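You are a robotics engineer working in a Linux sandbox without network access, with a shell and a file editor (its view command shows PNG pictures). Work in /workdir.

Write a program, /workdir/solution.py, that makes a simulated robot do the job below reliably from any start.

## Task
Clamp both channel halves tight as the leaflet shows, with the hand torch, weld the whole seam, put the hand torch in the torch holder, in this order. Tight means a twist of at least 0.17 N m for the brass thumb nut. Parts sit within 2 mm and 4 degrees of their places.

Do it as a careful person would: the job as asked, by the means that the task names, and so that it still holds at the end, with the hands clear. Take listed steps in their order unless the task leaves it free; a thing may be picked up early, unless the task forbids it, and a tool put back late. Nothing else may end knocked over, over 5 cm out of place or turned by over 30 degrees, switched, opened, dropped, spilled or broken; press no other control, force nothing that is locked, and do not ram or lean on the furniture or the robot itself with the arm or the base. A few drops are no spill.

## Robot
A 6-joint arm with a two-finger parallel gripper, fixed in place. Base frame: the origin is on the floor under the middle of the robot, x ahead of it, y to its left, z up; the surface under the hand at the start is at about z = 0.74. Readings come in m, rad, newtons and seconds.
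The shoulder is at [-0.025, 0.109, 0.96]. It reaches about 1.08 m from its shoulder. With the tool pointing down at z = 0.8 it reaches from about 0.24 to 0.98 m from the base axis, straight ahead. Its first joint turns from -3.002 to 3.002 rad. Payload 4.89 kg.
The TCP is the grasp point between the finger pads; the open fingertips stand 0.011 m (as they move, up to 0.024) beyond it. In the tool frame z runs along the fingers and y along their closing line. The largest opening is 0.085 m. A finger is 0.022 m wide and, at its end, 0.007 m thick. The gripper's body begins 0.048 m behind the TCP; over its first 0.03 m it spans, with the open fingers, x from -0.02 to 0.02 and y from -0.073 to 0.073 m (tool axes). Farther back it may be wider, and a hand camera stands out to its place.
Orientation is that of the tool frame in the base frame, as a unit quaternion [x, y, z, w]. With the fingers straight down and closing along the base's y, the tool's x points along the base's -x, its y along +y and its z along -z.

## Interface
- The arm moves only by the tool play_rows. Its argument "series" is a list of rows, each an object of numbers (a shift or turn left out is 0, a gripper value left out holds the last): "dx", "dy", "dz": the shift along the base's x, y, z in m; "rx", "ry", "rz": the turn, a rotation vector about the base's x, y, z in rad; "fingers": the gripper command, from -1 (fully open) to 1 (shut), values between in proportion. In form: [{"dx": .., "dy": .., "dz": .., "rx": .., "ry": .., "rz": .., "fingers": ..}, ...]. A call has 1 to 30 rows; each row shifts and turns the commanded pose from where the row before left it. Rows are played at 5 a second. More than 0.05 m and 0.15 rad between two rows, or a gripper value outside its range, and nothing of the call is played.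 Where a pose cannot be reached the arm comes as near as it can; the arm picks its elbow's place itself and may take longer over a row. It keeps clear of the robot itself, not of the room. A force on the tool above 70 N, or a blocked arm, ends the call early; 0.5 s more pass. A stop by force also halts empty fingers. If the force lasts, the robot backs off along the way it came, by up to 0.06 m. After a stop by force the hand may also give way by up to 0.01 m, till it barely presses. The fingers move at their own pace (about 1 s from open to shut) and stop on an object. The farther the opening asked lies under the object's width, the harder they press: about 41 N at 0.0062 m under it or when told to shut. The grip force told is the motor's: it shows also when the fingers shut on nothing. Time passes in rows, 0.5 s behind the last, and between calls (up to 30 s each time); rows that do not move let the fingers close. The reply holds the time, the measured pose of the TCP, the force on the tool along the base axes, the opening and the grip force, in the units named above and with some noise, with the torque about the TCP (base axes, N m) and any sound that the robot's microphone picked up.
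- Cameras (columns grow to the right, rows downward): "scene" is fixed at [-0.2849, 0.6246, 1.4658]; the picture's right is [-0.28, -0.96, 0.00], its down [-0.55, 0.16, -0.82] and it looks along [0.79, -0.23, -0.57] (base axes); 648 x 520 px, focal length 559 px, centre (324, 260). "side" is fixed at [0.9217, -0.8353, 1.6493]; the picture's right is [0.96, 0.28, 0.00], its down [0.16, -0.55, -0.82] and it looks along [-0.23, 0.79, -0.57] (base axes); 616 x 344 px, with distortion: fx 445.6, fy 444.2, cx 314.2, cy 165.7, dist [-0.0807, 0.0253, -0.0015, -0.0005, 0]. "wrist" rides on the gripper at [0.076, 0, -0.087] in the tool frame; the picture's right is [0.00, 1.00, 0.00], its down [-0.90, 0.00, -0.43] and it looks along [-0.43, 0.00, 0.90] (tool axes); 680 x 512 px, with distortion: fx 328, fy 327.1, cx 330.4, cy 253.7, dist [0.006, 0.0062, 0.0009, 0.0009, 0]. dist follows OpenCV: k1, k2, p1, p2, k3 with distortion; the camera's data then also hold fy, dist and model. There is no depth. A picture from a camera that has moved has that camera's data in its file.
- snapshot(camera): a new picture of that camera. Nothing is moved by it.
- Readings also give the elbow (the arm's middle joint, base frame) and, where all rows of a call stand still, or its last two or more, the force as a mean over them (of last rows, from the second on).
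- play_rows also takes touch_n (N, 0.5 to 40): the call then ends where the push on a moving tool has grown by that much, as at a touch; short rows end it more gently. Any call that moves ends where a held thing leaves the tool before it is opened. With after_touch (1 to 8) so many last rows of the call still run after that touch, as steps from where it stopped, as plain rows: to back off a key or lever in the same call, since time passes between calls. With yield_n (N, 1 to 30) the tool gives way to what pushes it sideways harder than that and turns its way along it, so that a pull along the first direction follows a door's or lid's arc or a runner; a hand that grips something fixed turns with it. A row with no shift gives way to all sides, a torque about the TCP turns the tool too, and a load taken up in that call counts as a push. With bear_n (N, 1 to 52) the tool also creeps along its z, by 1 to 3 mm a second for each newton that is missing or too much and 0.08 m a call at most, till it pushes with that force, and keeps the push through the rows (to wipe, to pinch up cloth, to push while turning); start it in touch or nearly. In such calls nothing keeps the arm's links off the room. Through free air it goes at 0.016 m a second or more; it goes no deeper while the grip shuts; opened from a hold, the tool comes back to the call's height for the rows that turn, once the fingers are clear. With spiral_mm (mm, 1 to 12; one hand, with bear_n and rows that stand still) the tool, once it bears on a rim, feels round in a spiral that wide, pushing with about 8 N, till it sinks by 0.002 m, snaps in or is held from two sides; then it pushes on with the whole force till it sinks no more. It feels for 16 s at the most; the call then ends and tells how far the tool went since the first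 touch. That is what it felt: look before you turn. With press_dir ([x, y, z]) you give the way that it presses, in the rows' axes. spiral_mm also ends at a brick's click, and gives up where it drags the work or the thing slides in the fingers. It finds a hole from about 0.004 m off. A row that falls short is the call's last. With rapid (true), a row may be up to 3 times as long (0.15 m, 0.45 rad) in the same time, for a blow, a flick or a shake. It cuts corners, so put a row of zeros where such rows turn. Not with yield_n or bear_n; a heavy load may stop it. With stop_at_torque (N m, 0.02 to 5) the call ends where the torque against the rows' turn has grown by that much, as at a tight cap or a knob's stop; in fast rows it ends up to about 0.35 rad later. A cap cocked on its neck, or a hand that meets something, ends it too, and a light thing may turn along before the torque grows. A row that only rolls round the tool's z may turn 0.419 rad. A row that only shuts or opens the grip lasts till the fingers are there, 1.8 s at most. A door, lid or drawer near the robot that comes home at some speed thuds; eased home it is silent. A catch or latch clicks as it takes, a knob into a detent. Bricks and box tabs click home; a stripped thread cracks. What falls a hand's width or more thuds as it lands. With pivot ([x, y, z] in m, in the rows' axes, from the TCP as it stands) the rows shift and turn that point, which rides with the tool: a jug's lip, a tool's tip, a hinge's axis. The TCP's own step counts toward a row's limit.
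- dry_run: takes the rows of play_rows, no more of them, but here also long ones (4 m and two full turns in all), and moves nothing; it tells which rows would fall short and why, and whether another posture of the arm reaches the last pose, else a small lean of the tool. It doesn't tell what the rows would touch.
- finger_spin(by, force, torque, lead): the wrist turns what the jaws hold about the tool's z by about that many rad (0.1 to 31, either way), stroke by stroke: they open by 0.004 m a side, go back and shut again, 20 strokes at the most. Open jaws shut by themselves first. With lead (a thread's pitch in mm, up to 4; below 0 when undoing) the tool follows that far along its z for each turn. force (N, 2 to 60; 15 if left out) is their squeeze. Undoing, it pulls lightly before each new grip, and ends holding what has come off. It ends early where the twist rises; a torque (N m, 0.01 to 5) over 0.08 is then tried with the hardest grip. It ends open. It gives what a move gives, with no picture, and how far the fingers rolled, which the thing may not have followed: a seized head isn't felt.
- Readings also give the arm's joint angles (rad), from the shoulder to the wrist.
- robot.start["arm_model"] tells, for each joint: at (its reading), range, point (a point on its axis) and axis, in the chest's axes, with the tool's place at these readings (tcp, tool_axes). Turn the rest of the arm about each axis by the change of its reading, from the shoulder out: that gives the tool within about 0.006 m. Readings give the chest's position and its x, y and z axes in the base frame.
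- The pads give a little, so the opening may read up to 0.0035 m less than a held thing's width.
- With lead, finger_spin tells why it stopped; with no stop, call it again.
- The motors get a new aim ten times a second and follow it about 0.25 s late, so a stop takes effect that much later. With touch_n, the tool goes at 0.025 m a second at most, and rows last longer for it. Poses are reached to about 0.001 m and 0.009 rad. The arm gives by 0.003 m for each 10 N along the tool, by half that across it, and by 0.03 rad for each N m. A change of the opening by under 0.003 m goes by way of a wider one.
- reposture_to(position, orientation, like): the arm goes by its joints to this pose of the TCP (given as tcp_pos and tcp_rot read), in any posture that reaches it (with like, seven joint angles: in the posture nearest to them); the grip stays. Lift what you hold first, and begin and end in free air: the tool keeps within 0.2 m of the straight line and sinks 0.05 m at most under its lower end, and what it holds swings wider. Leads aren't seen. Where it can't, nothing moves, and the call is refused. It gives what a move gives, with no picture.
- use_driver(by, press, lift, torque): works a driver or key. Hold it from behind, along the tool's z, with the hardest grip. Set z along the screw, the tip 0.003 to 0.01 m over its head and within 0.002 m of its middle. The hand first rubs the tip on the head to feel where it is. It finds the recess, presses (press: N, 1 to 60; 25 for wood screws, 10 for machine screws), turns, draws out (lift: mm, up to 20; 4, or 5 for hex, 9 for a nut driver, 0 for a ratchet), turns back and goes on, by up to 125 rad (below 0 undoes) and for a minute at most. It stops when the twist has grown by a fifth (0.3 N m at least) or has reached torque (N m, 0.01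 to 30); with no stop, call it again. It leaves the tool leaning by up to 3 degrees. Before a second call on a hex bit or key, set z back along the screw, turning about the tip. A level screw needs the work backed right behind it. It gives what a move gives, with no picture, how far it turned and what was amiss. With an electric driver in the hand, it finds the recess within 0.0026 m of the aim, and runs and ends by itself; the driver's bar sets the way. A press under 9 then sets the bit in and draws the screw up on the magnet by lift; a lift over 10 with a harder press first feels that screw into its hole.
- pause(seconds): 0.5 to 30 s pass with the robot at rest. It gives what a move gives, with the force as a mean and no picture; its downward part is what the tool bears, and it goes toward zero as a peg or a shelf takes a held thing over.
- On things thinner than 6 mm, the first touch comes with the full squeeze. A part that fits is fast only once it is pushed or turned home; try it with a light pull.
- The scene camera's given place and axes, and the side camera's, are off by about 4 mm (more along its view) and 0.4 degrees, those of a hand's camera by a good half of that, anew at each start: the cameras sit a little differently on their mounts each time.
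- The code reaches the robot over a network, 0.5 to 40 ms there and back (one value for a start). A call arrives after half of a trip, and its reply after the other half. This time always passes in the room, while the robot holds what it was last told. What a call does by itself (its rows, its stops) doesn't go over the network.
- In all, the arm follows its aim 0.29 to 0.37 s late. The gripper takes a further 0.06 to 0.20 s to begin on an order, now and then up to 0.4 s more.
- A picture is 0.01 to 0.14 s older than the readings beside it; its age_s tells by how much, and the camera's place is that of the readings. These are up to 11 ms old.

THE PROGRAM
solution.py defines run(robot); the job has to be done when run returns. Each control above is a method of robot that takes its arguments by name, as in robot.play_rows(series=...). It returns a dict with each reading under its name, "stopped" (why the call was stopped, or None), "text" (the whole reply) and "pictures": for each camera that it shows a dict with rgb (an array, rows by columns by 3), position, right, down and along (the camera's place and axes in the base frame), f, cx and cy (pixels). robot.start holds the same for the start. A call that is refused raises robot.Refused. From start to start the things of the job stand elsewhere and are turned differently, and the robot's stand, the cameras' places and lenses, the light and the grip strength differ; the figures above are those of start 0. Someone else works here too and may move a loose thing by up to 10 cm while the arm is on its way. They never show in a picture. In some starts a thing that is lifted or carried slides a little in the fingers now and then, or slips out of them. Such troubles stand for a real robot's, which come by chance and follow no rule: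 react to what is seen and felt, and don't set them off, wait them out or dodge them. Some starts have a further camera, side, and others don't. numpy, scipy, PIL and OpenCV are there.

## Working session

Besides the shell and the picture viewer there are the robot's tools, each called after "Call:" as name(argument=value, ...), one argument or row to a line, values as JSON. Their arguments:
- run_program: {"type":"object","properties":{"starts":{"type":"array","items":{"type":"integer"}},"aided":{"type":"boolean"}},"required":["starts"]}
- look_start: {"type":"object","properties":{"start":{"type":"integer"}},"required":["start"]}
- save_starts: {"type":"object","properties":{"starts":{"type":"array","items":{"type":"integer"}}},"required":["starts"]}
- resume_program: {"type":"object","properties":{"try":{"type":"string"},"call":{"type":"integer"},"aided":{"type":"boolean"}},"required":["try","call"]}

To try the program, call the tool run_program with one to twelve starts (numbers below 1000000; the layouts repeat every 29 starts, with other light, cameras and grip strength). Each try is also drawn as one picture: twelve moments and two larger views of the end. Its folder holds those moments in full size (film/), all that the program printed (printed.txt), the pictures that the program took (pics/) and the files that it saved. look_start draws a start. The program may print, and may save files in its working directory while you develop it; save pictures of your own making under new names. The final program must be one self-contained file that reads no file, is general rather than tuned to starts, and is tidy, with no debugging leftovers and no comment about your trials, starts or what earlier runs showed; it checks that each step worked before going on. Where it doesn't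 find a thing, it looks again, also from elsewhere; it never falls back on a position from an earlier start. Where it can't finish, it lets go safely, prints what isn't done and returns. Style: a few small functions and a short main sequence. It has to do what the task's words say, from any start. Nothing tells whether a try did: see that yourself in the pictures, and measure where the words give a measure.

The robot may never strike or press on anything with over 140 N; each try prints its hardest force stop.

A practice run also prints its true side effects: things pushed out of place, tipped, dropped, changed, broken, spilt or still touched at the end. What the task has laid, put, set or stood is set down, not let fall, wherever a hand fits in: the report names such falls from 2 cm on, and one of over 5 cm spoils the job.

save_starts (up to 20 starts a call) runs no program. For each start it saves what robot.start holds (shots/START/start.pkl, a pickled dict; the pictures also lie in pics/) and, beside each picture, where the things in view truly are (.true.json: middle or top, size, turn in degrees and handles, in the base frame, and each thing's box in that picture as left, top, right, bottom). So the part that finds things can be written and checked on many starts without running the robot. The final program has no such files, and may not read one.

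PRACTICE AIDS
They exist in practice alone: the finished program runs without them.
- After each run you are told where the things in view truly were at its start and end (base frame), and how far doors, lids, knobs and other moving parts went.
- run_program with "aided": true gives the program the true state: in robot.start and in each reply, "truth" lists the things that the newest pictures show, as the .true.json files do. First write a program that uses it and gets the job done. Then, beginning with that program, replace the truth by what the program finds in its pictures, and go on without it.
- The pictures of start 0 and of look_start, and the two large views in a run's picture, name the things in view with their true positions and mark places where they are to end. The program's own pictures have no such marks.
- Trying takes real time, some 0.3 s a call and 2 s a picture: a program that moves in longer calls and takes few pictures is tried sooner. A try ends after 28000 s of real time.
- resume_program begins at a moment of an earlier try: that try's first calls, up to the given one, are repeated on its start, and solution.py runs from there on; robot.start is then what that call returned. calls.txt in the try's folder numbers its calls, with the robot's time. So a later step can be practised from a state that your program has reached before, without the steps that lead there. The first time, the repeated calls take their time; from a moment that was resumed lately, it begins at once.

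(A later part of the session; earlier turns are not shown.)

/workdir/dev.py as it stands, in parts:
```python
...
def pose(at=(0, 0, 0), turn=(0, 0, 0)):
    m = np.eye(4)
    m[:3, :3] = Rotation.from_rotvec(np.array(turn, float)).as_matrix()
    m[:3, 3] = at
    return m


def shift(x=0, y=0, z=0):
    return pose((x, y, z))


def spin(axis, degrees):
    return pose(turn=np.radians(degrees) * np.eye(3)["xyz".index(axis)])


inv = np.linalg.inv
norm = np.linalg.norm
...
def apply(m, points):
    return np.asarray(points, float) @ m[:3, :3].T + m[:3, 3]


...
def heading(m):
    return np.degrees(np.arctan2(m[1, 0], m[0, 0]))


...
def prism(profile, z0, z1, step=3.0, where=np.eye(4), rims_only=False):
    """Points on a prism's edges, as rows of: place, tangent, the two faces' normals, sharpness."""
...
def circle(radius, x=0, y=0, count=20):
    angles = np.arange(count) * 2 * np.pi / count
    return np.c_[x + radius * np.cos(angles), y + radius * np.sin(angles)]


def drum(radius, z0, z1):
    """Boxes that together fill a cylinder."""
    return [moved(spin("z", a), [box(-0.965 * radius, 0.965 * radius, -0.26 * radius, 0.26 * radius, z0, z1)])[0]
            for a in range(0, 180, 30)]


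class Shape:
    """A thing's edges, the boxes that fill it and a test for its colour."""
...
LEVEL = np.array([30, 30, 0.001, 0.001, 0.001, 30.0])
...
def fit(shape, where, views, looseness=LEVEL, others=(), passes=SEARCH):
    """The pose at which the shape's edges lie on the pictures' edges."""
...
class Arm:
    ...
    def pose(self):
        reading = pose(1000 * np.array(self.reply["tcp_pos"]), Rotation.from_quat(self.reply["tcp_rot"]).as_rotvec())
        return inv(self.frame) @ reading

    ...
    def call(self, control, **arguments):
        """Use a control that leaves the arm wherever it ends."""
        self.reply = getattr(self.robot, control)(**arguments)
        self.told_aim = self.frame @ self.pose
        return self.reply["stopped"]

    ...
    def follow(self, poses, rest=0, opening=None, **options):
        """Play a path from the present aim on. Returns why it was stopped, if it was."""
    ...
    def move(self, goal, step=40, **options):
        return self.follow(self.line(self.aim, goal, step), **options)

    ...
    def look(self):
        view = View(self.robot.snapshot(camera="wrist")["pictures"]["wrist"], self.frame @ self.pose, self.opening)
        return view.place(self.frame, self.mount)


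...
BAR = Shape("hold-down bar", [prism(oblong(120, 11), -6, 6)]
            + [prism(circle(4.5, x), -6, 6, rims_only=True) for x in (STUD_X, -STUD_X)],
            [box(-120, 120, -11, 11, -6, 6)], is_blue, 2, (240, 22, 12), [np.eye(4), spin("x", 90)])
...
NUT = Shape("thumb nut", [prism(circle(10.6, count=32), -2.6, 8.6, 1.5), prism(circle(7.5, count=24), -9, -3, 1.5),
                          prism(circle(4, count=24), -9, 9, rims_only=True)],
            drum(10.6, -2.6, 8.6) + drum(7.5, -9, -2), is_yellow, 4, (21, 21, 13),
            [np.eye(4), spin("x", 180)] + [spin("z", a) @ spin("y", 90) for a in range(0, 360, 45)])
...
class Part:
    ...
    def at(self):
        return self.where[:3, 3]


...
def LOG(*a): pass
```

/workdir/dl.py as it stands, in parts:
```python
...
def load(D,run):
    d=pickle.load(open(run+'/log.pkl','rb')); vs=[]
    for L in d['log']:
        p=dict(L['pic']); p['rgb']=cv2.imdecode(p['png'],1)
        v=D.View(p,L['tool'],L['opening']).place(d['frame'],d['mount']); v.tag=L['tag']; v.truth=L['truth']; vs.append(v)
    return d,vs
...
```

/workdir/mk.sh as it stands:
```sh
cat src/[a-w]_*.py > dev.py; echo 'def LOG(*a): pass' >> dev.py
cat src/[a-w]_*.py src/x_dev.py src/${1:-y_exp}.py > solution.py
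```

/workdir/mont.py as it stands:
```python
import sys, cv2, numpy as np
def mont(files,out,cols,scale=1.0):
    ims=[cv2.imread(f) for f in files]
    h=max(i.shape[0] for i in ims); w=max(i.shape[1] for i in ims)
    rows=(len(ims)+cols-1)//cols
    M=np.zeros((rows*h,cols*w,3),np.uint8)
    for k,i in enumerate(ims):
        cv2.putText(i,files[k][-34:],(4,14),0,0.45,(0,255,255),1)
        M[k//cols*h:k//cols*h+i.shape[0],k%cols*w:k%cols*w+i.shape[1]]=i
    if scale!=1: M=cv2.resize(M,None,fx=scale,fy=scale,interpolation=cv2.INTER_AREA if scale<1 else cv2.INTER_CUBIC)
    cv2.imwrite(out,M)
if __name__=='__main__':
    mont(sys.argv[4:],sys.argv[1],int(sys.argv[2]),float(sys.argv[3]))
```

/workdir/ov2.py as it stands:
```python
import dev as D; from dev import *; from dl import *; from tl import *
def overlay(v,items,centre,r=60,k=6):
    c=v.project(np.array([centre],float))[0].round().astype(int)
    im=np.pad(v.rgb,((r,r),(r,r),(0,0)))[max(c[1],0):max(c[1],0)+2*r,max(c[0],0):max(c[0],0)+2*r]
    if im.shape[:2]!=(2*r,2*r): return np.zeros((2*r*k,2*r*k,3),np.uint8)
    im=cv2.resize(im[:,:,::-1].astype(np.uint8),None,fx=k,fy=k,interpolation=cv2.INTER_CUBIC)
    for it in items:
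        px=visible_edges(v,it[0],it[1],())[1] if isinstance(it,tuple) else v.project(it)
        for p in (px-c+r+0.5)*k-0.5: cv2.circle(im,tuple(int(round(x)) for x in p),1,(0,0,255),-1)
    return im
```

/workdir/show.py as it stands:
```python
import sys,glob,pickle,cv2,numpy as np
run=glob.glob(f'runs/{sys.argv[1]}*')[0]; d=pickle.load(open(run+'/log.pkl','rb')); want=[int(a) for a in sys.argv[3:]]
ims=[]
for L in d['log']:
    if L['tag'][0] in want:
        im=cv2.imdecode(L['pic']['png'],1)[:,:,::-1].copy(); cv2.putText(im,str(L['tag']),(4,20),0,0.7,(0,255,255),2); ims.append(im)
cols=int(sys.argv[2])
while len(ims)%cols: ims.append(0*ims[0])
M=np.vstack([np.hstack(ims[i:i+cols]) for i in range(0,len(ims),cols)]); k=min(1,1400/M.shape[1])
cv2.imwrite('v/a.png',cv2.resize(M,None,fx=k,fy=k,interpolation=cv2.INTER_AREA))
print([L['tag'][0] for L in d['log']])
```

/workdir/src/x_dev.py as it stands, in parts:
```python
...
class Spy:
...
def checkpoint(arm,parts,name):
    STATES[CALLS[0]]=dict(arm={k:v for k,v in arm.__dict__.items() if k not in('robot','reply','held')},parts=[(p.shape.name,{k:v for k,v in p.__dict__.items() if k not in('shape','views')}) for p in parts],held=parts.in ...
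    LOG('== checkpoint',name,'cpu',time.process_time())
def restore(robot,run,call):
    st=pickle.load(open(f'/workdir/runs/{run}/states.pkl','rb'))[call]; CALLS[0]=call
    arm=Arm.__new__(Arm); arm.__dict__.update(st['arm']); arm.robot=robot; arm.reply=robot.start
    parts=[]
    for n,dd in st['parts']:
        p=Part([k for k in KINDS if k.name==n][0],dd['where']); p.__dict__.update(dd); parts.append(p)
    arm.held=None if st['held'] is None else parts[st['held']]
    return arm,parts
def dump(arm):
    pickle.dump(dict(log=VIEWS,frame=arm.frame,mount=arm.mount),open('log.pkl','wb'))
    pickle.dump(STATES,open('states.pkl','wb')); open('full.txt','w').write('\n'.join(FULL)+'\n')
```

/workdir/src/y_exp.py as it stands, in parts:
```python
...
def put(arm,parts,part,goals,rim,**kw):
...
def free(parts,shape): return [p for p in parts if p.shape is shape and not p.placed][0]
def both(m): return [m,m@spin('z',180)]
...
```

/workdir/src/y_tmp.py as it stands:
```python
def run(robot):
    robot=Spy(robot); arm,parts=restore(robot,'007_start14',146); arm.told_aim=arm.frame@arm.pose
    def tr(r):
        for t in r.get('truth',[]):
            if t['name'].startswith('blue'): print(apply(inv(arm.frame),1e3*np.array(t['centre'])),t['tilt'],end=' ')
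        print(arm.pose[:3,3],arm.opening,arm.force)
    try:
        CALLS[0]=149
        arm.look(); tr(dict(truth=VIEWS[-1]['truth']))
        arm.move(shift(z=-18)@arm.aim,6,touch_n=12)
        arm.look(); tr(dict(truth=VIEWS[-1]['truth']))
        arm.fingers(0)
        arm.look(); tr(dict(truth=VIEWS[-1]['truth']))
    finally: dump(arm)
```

View /workdir/v/a.png

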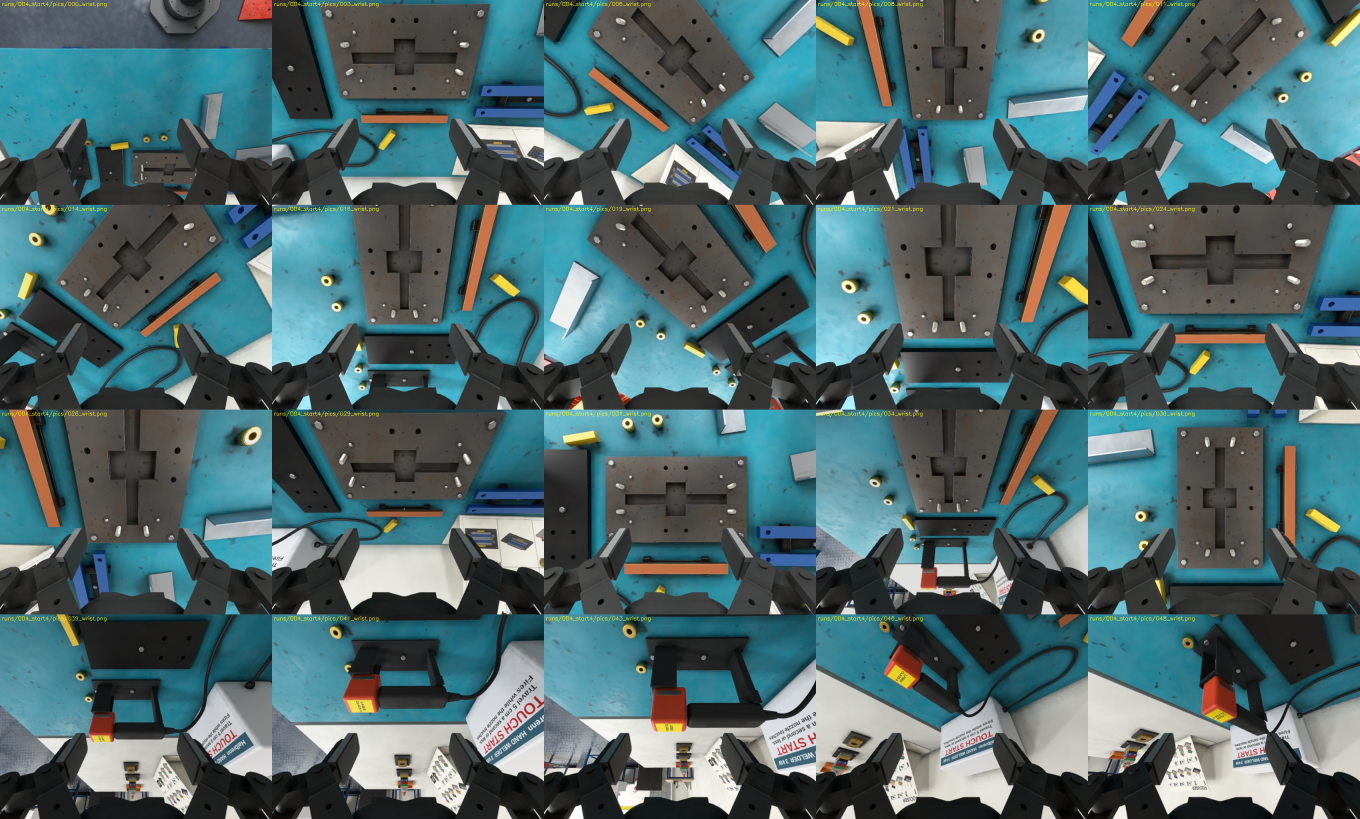

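```bash
cd /workdir && python3 - <<'E'
import pickle,cv2,numpy as np,glob
fs=sorted(glob.glob('runs/004_start4/pics/*wrist.png'))
from mont import mont
mont(fs[20:26],'v/a.png',3,0.7)
E
```

```text
(no output)
```

View /workdir/v/a.png

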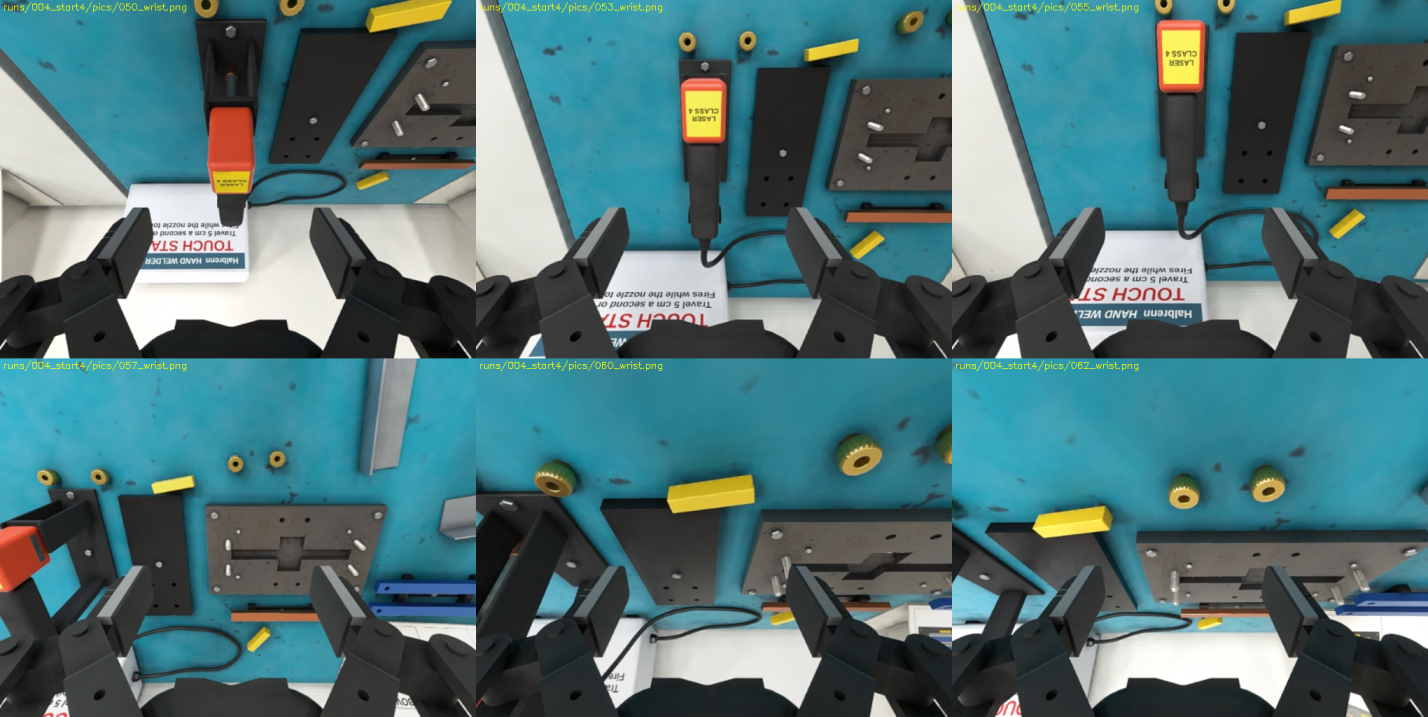

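```bash
cd /workdir && python3 - <<'E'
s=open('src/y_exp.py').read()
s=s[:s.index('def run(robot)')]
open('src/y_base.py','w').write(s)
E
cat src/y_base.py > src/y_tmp.py; cat >> src/y_tmp.py <<'E'
def run(robot):
    robot=Spy(robot); arm,parts=restore(robot,'007_start14',146)
    try:
        for p in parts:
            if not p.placed: p.where=shift(*p.at[:2],{BAR:18,NUT:9}[p.shape])@spin('z',heading(p.where))
        for p in parts:
            if p.placed and p.shape is BAR: p.where=shift(0,24,24)
        put(arm,parts,free(parts,BAR),both(shift(0,-24,24)),20)
        for i,j in ((1,1),(-1,1)):
            nut=free(parts,NUT)
            put(arm,parts,nut,[shift(105*i,24*j,39)@spin('z',heading(nut.where))],8)
            checkpoint(arm,parts,'nut on stud')
            for k in range(4):
                arm.call('finger_spin',by=31,force=15,torque=0.25,lead=1.25)
                LOG('spun',arm.pose[:3,3],(arm.pose@nut.grip)[:3,3],arm.opening); r=arm.reply
                arm.look()
                if r['stopped']: break
            arm.held=None; nut.placed=True; nut.where=shift(105*i,24*j,39)
            arm.move(shift(z=50)@arm.aim); arm.follow([],2,85); arm.look(); checkpoint(arm,parts,'nut done')
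    finally: dump(arm)
E
sh mk.sh y_tmp
```

```text
(no output)
```

Call:
resume_program(
  try="007_start14",
  call=146,
  aided=true,
)

```text
start 14: the program ran to its end; ended at 782 s after 66 calls; force stops 0; side effects: none; picture: runs/009_start14/film.png
truly, at the start (base frame, m): copper backing bar middle [0.637, 0.495, 0.757], turned -45.0 degrees; side stop middle [0.482, 0.291, 0.751], turned 132.0 degrees; steel channel half middle [0.269, 0.457, 0.756], turned 69.0 degrees; blue hold-down bar middle [0.388, 0.643, 0.758], turned -45.0 degrees; side stop middle [0.682, 0.007, 0.751], turned -112.0 degrees; steel channel half middle [0.345, 0.575, 0.756], turned -45.0 degrees; blue hold-down bar middle [0.425, 0.679, 0.758], turned -45.0 degrees; brass thumb nut middle [0.495, 0.225, 0.749], turned -32.0 degrees; brass thumb nut middle [0.554, 0.133, 0.749], turned 62.0 degrees; brass thumb nut middle [0.368, 0.377, 0.749], turned 158.0 degrees; brass thumb nut middle [0.862, 0.108, 0.749], turned -57.0 degrees; hand torch middle [0.786, 0.156, 0.829], turned -45.0 degrees; seam jig middle [0.541, 0.399, 0.759], turned -45.0 degrees; torch holder top [0.771, 0.141, 0.747], turned -45.0 degrees
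truly, at the end (base frame, m): copper backing bar middle [0.54, 0.4, 0.75], turned -45.0 degrees; side stop middle [0.497, 0.355, 0.758], turned 135.0 degrees; steel channel half middle [0.56, 0.42, 0.771], turned -45.0 degrees; blue hold-down bar middle [0.559, 0.416, 0.77], turned -45.0 degrees; side stop middle [0.585, 0.444, 0.758], turned -45.0 degrees; steel channel half middle [0.521, 0.38, 0.771], turned 135.0 degrees; blue hold-down bar middle [0.52, 0.388, 0.784], turned -46.0 degrees; brass thumb nut middle [0.495, 0.225, 0.749], turned -32.0 degrees; brass thumb nut middle [0.483, 0.494, 0.794], turned -97.0 degrees; brass thumb nut middle [0.632, 0.342, 0.778], turned 153.0 degrees; brass thumb nut middle [0.862, 0.108, 0.749], turned -57.0 degrees; hand torch middle [0.786, 0.156, 0.829], turned -45.0 degrees; seam jig middle [0.541, 0.399, 0.759], turned -45.0 degrees; torch holder top [0.771, 0.141, 0.747], turned -45.0 degrees; jig leaflet middle [0.465, 0.833, 0.873], turned -44.0 degrees; hand torch cable middle [0.851, 0.403, 0.773]
```

```bash
cd /workdir; cat runs/009_start14/full.txt | sed "s/joints allow a turn about the tool's z of: //" | cut -c1-520 | grep -v "touch_n': 12\|align"; python3 show.py 009 3 162 163 166 186 190 210
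```

```text
[148] hover [-0.55 -0.66  0.  ] -0.05 0.79
[150] at grasp [-0.21 -0.09  0.36] [-0.92  0.35  0.5 ]
[151] shut 22.10 [ 0.04 -0.37  0.48]
[152] lifted 22.10 [ 0.25  0.05 -1.23]
[154] in hand [ 9.43 -1.    0.58] [ 0.    0.36 -0.26] 0.80
[154] == checkpoint over hold-down bar cpu 1.76
[158]   > play_rows {'bear_n': 10, 'spiral_mm': 3} t 281.80 F [0.4, 3.0, 6.2] M [-0.01, -0.05, -0.01] w 0.02 | [4.887, -1.047] / the tool went since the first touch: [0.0023, -0.0009, -0.0014]
[158] seated [ 2.6   1.42 18.61] [ 0.27 -0.12 -0.45] [-0.09 -0.26  6.21]
[163] check [-3.95  1.3  22.04] [ 0.27 -0.12 -0.54] 0.93
[163] == checkpoint placed hold-down bar cpu 2.00
[165] hover [-0.45  0.36 -0.  ] 28.58 0.78
[167] at grasp [ 0.96 -0.15 -2.81] [ 0.5  -0.35  0.1 ]
[168] shut 21.80 [-0.2  -0.25  0.02]
[169] lifted 21.80 [-0.04 -0.16 -0.42]
[171] in hand [ 1.61 -0.08 -2.59] [-0.    0.47  0.  ] 0.61
[171] == checkpoint over thumb nut cpu 3.04
[177]   > play_rows {'bear_n': 10, 'spiral_mm': 3} t 312.60 F [-1.0, -0.2, 0.5] M [0.03, -0.04, 0.04] w 0.02 | [3.491, -2.443] / the tool went since the first touch: [-0.0006, -0.0003, -0.0007] / stopped in row 5: it sank and bears again, or is held from two sides; the commanded pose is now the measured one
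[177] seated [-0.54 -1.09  8.34] [ 2.38 -1.17 -0.07] [-1.56 -2.62  7.28]
[178] == checkpoint nut on stud cpu 3.10
[179]   > finger_spin {'by': 31, 'force': 15, 'torque': 0.25, 'lead': 1.25} t 375.80 F [-0.3, -0.2, 0.8] M [-0.01, 0.01, -0.01] w 0.03 | fingers rolled: 18.85 / strokes: 7
[179] spun [104.88  22.81  59.46] [104.91  24.55  42.43] 32.50
[181]   > finger_spin {'by': 31, 'force': 15, 'torque': 0.25, 'lead': 1.25} t 436.90 F [0.2, 0.4, 0.2] M [0.01, 0.0, 0.03] w 0.03 | fingers rolled: 15.708 / strokes: 6
[181] spun [104.67  21.6   55.96] [104.68  23.39  38.94] 32.50
[183]   > finger_spin {'by': 31, 'force': 15, 'torque': 0.25, 'lead': 1.25} t 494.30 F [-0.4, 0.5, 0.0] M [-0.02, 0.02, -0.02] w 0.03 | fingers rolled: 8.674 / strokes: 6 / stopped: the twist at the wrist rose to the torque asked for
[183] spun [104.53  22.45  54.26] [103.92  23.48  37.18] 32.50
[187] == checkpoint nut done cpu 3.40
[189] hover [ 0.06  0.36 -0.  ] 32.96 0.81
[191] at grasp [ 1.23 -0.69 -0.42] [ 0.64  0.64 -0.  ]
[192] shut 21.00 [-0.17 -0.24  0.05]
[193] lifted 21.00 [-0.42 -0.06 -0.47]
[195] in hand [ 2.95  0.45 -3.37] [ 0.01  0.81 -0.02] 0.50
[195] == checkpoint over thumb nut cpu 4.59
[200]   > play_rows {'bear_n': 10, 'spiral_mm': 3} t 533.20 F [1.9, -3.1, 9.0] M [-0.01, -0.05, 0.03] w 0.02 | [2.618, -3.316] / the tool went since the first touch: [-0.0021, -0.0019, 0.0012]
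[200] seated [ 0.75 -2.53 11.21] [ 0.13 -0.58 -1.21] [0.43 0.05 7.85]
[201] == checkpoint nut on stud cpu 4.66
[202]   > finger_spin {'by': 31, 'force': 15, 'torque': 0.25, 'lead': 1.25} t 596.10 F [-0.1, 0.6, 0.3] M [0.01, 0.02, 0.01] w 0.03 | fingers rolled: 17.977 / strokes: 7
[202] spun [-108.58   25.26   71.34] [-108.76   27.34   52.65] 32.40
[204]   > finger_spin {'by': 31, 'force': 15, 'torque': 0.25, 'lead': 1.25} t 657.10 F [-0.6, -0.4, 0.0] M [0.01, 0.0, 0.01] w 0.03 | fingers rolled: 15.708 / strokes: 6
[204] spun [-108.3    24.41   71.95] [-108.54   26.39   53.24] 32.40
[206]   > finger_spin {'by': 31, 'force': 15, 'torque': 0.25, 'lead': 1.25} t 718.50 F [-0.1, 0.8, 0.2] M [-0.02, 0.05, 0.0] w 0.03 | fingers rolled: 15.708 / strokes: 6
[206] spun [-108.16   25.4    72.24] [-108.42   27.43   53.54] 32.40
[208]   > finger_spin {'by': 31, 'force': 15, 'torque': 0.25, 'lead': 1.25} t 779.30 F [-1.7, 0.6, -0.9] M [0.02, 0.0, 0.0] w 0.03 | fingers rolled: 15.708 / strokes: 6
[208] spun [-107.8    24.34   72.34] [-108.33   26.23   53.63] 32.40
[212] == checkpoint nut done cpu 5.05
[148, 154, 159, 163, 165, 171, 178, 180, 182, 184, 187, 189, 195, 201, 203, 205, 207, 209, 212]
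```

```bash
cd /workdir && python3 show.py 009 3 148 154 159 171 178 184 187 195 201
```

```text
[148, 154, 159, 163, 165, 171, 178, 180, 182, 184, 187, 189, 195, 201, 203, 205, 207, 209, 212]
```

View /workdir/v/a.png

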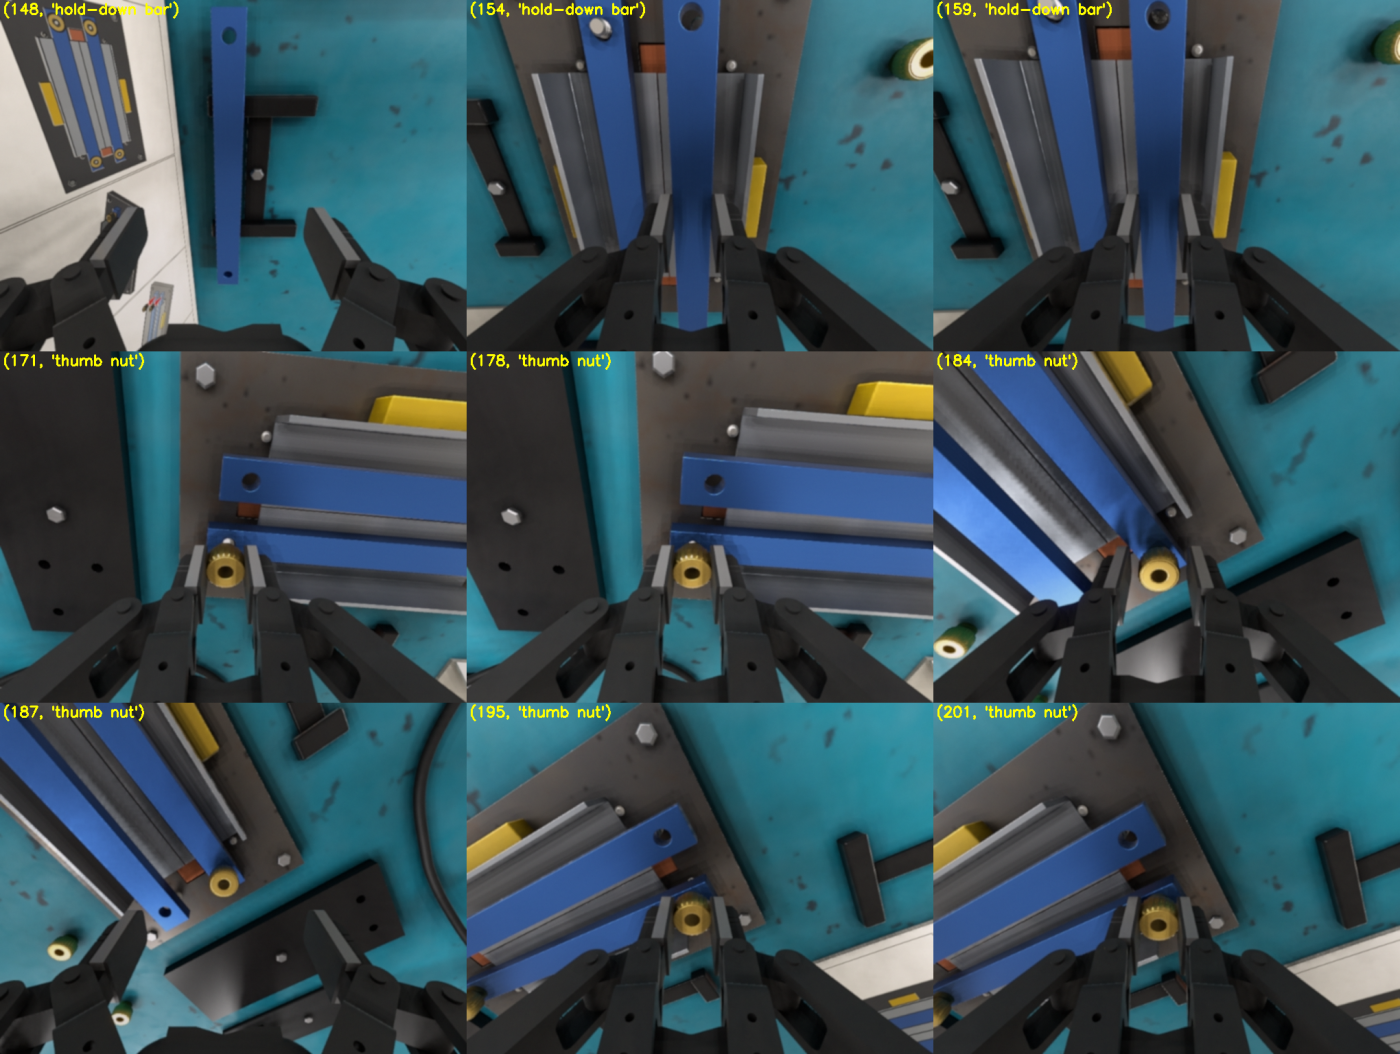

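```bash
cd /workdir && cat > t10.py <<'E'
from ov2 import *
np.set_printoptions(precision=2,suppress=True,linewidth=200)
d,vs=load(D,'runs/009_start14'); V={v.tag[0]:v for v in vs}
def nut(rk=10.8,rt=9.7,zt=7.8,zb=-1.8):
    return Shape('n',[prism(circle(rk, count=32), zb, zt, 1.5)[lambda_:=slice(None)], prism(circle(rt, count=32), -3, 9, rims_only=True), prism(circle(7.5, count=24), -9, -3, 1.5),prism(circle(4, count=24), -9, 9, rims_only=True)],drum(10.6, -2.6, 8.6) + drum(7.5, -9, -2),is_yellow)
N=nut(); ims=[]
for tag,w in ((165,None),(171,None),(180,shift(105,24,42.4)),(184,shift(105,24,37.6))):
    v=V[tag]
    if w is None:
        t=min([t for t in v.truth if 'nut' in t['name']],key=lambda t:norm(apply(inv(d['frame']),1e3*np.array(t['centre']))-v.tool[:3,3])); w=shift(*apply(inv(d['frame']),1e3*np.array(t['centre'])))
    w=fit(NUT,w,[v],LEVEL); print(w[:3,3],v.tool[:3,3],v.eye)
    ims.append(np.vstack([overlay(v,[],w[:3,3],44,4),overlay(v,[(NUT,w)],w[:3,3],44,4),overlay(v,[(N,w)],w[:3,3],44,4)]))
cv2.imwrite('v/a.png',np.hstack(ims))
E
python3 t10.py
```

```text
[-106.09 -137.63    8.89] [-105.21 -139.4    88.48] [ -99.14 -212.13  176.17]
[107.09  23.01  53.46] [107.3   22.26  72.85] [114.56 -50.25 160.73]
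[104.91  23.72  42.4 ] [104.88  22.81  59.46] [ 99.24  93.36 150.86]
[105.43  24.04  37.6 ] [104.53  22.45  54.26] [ 41.45  60.76 142.84]
```

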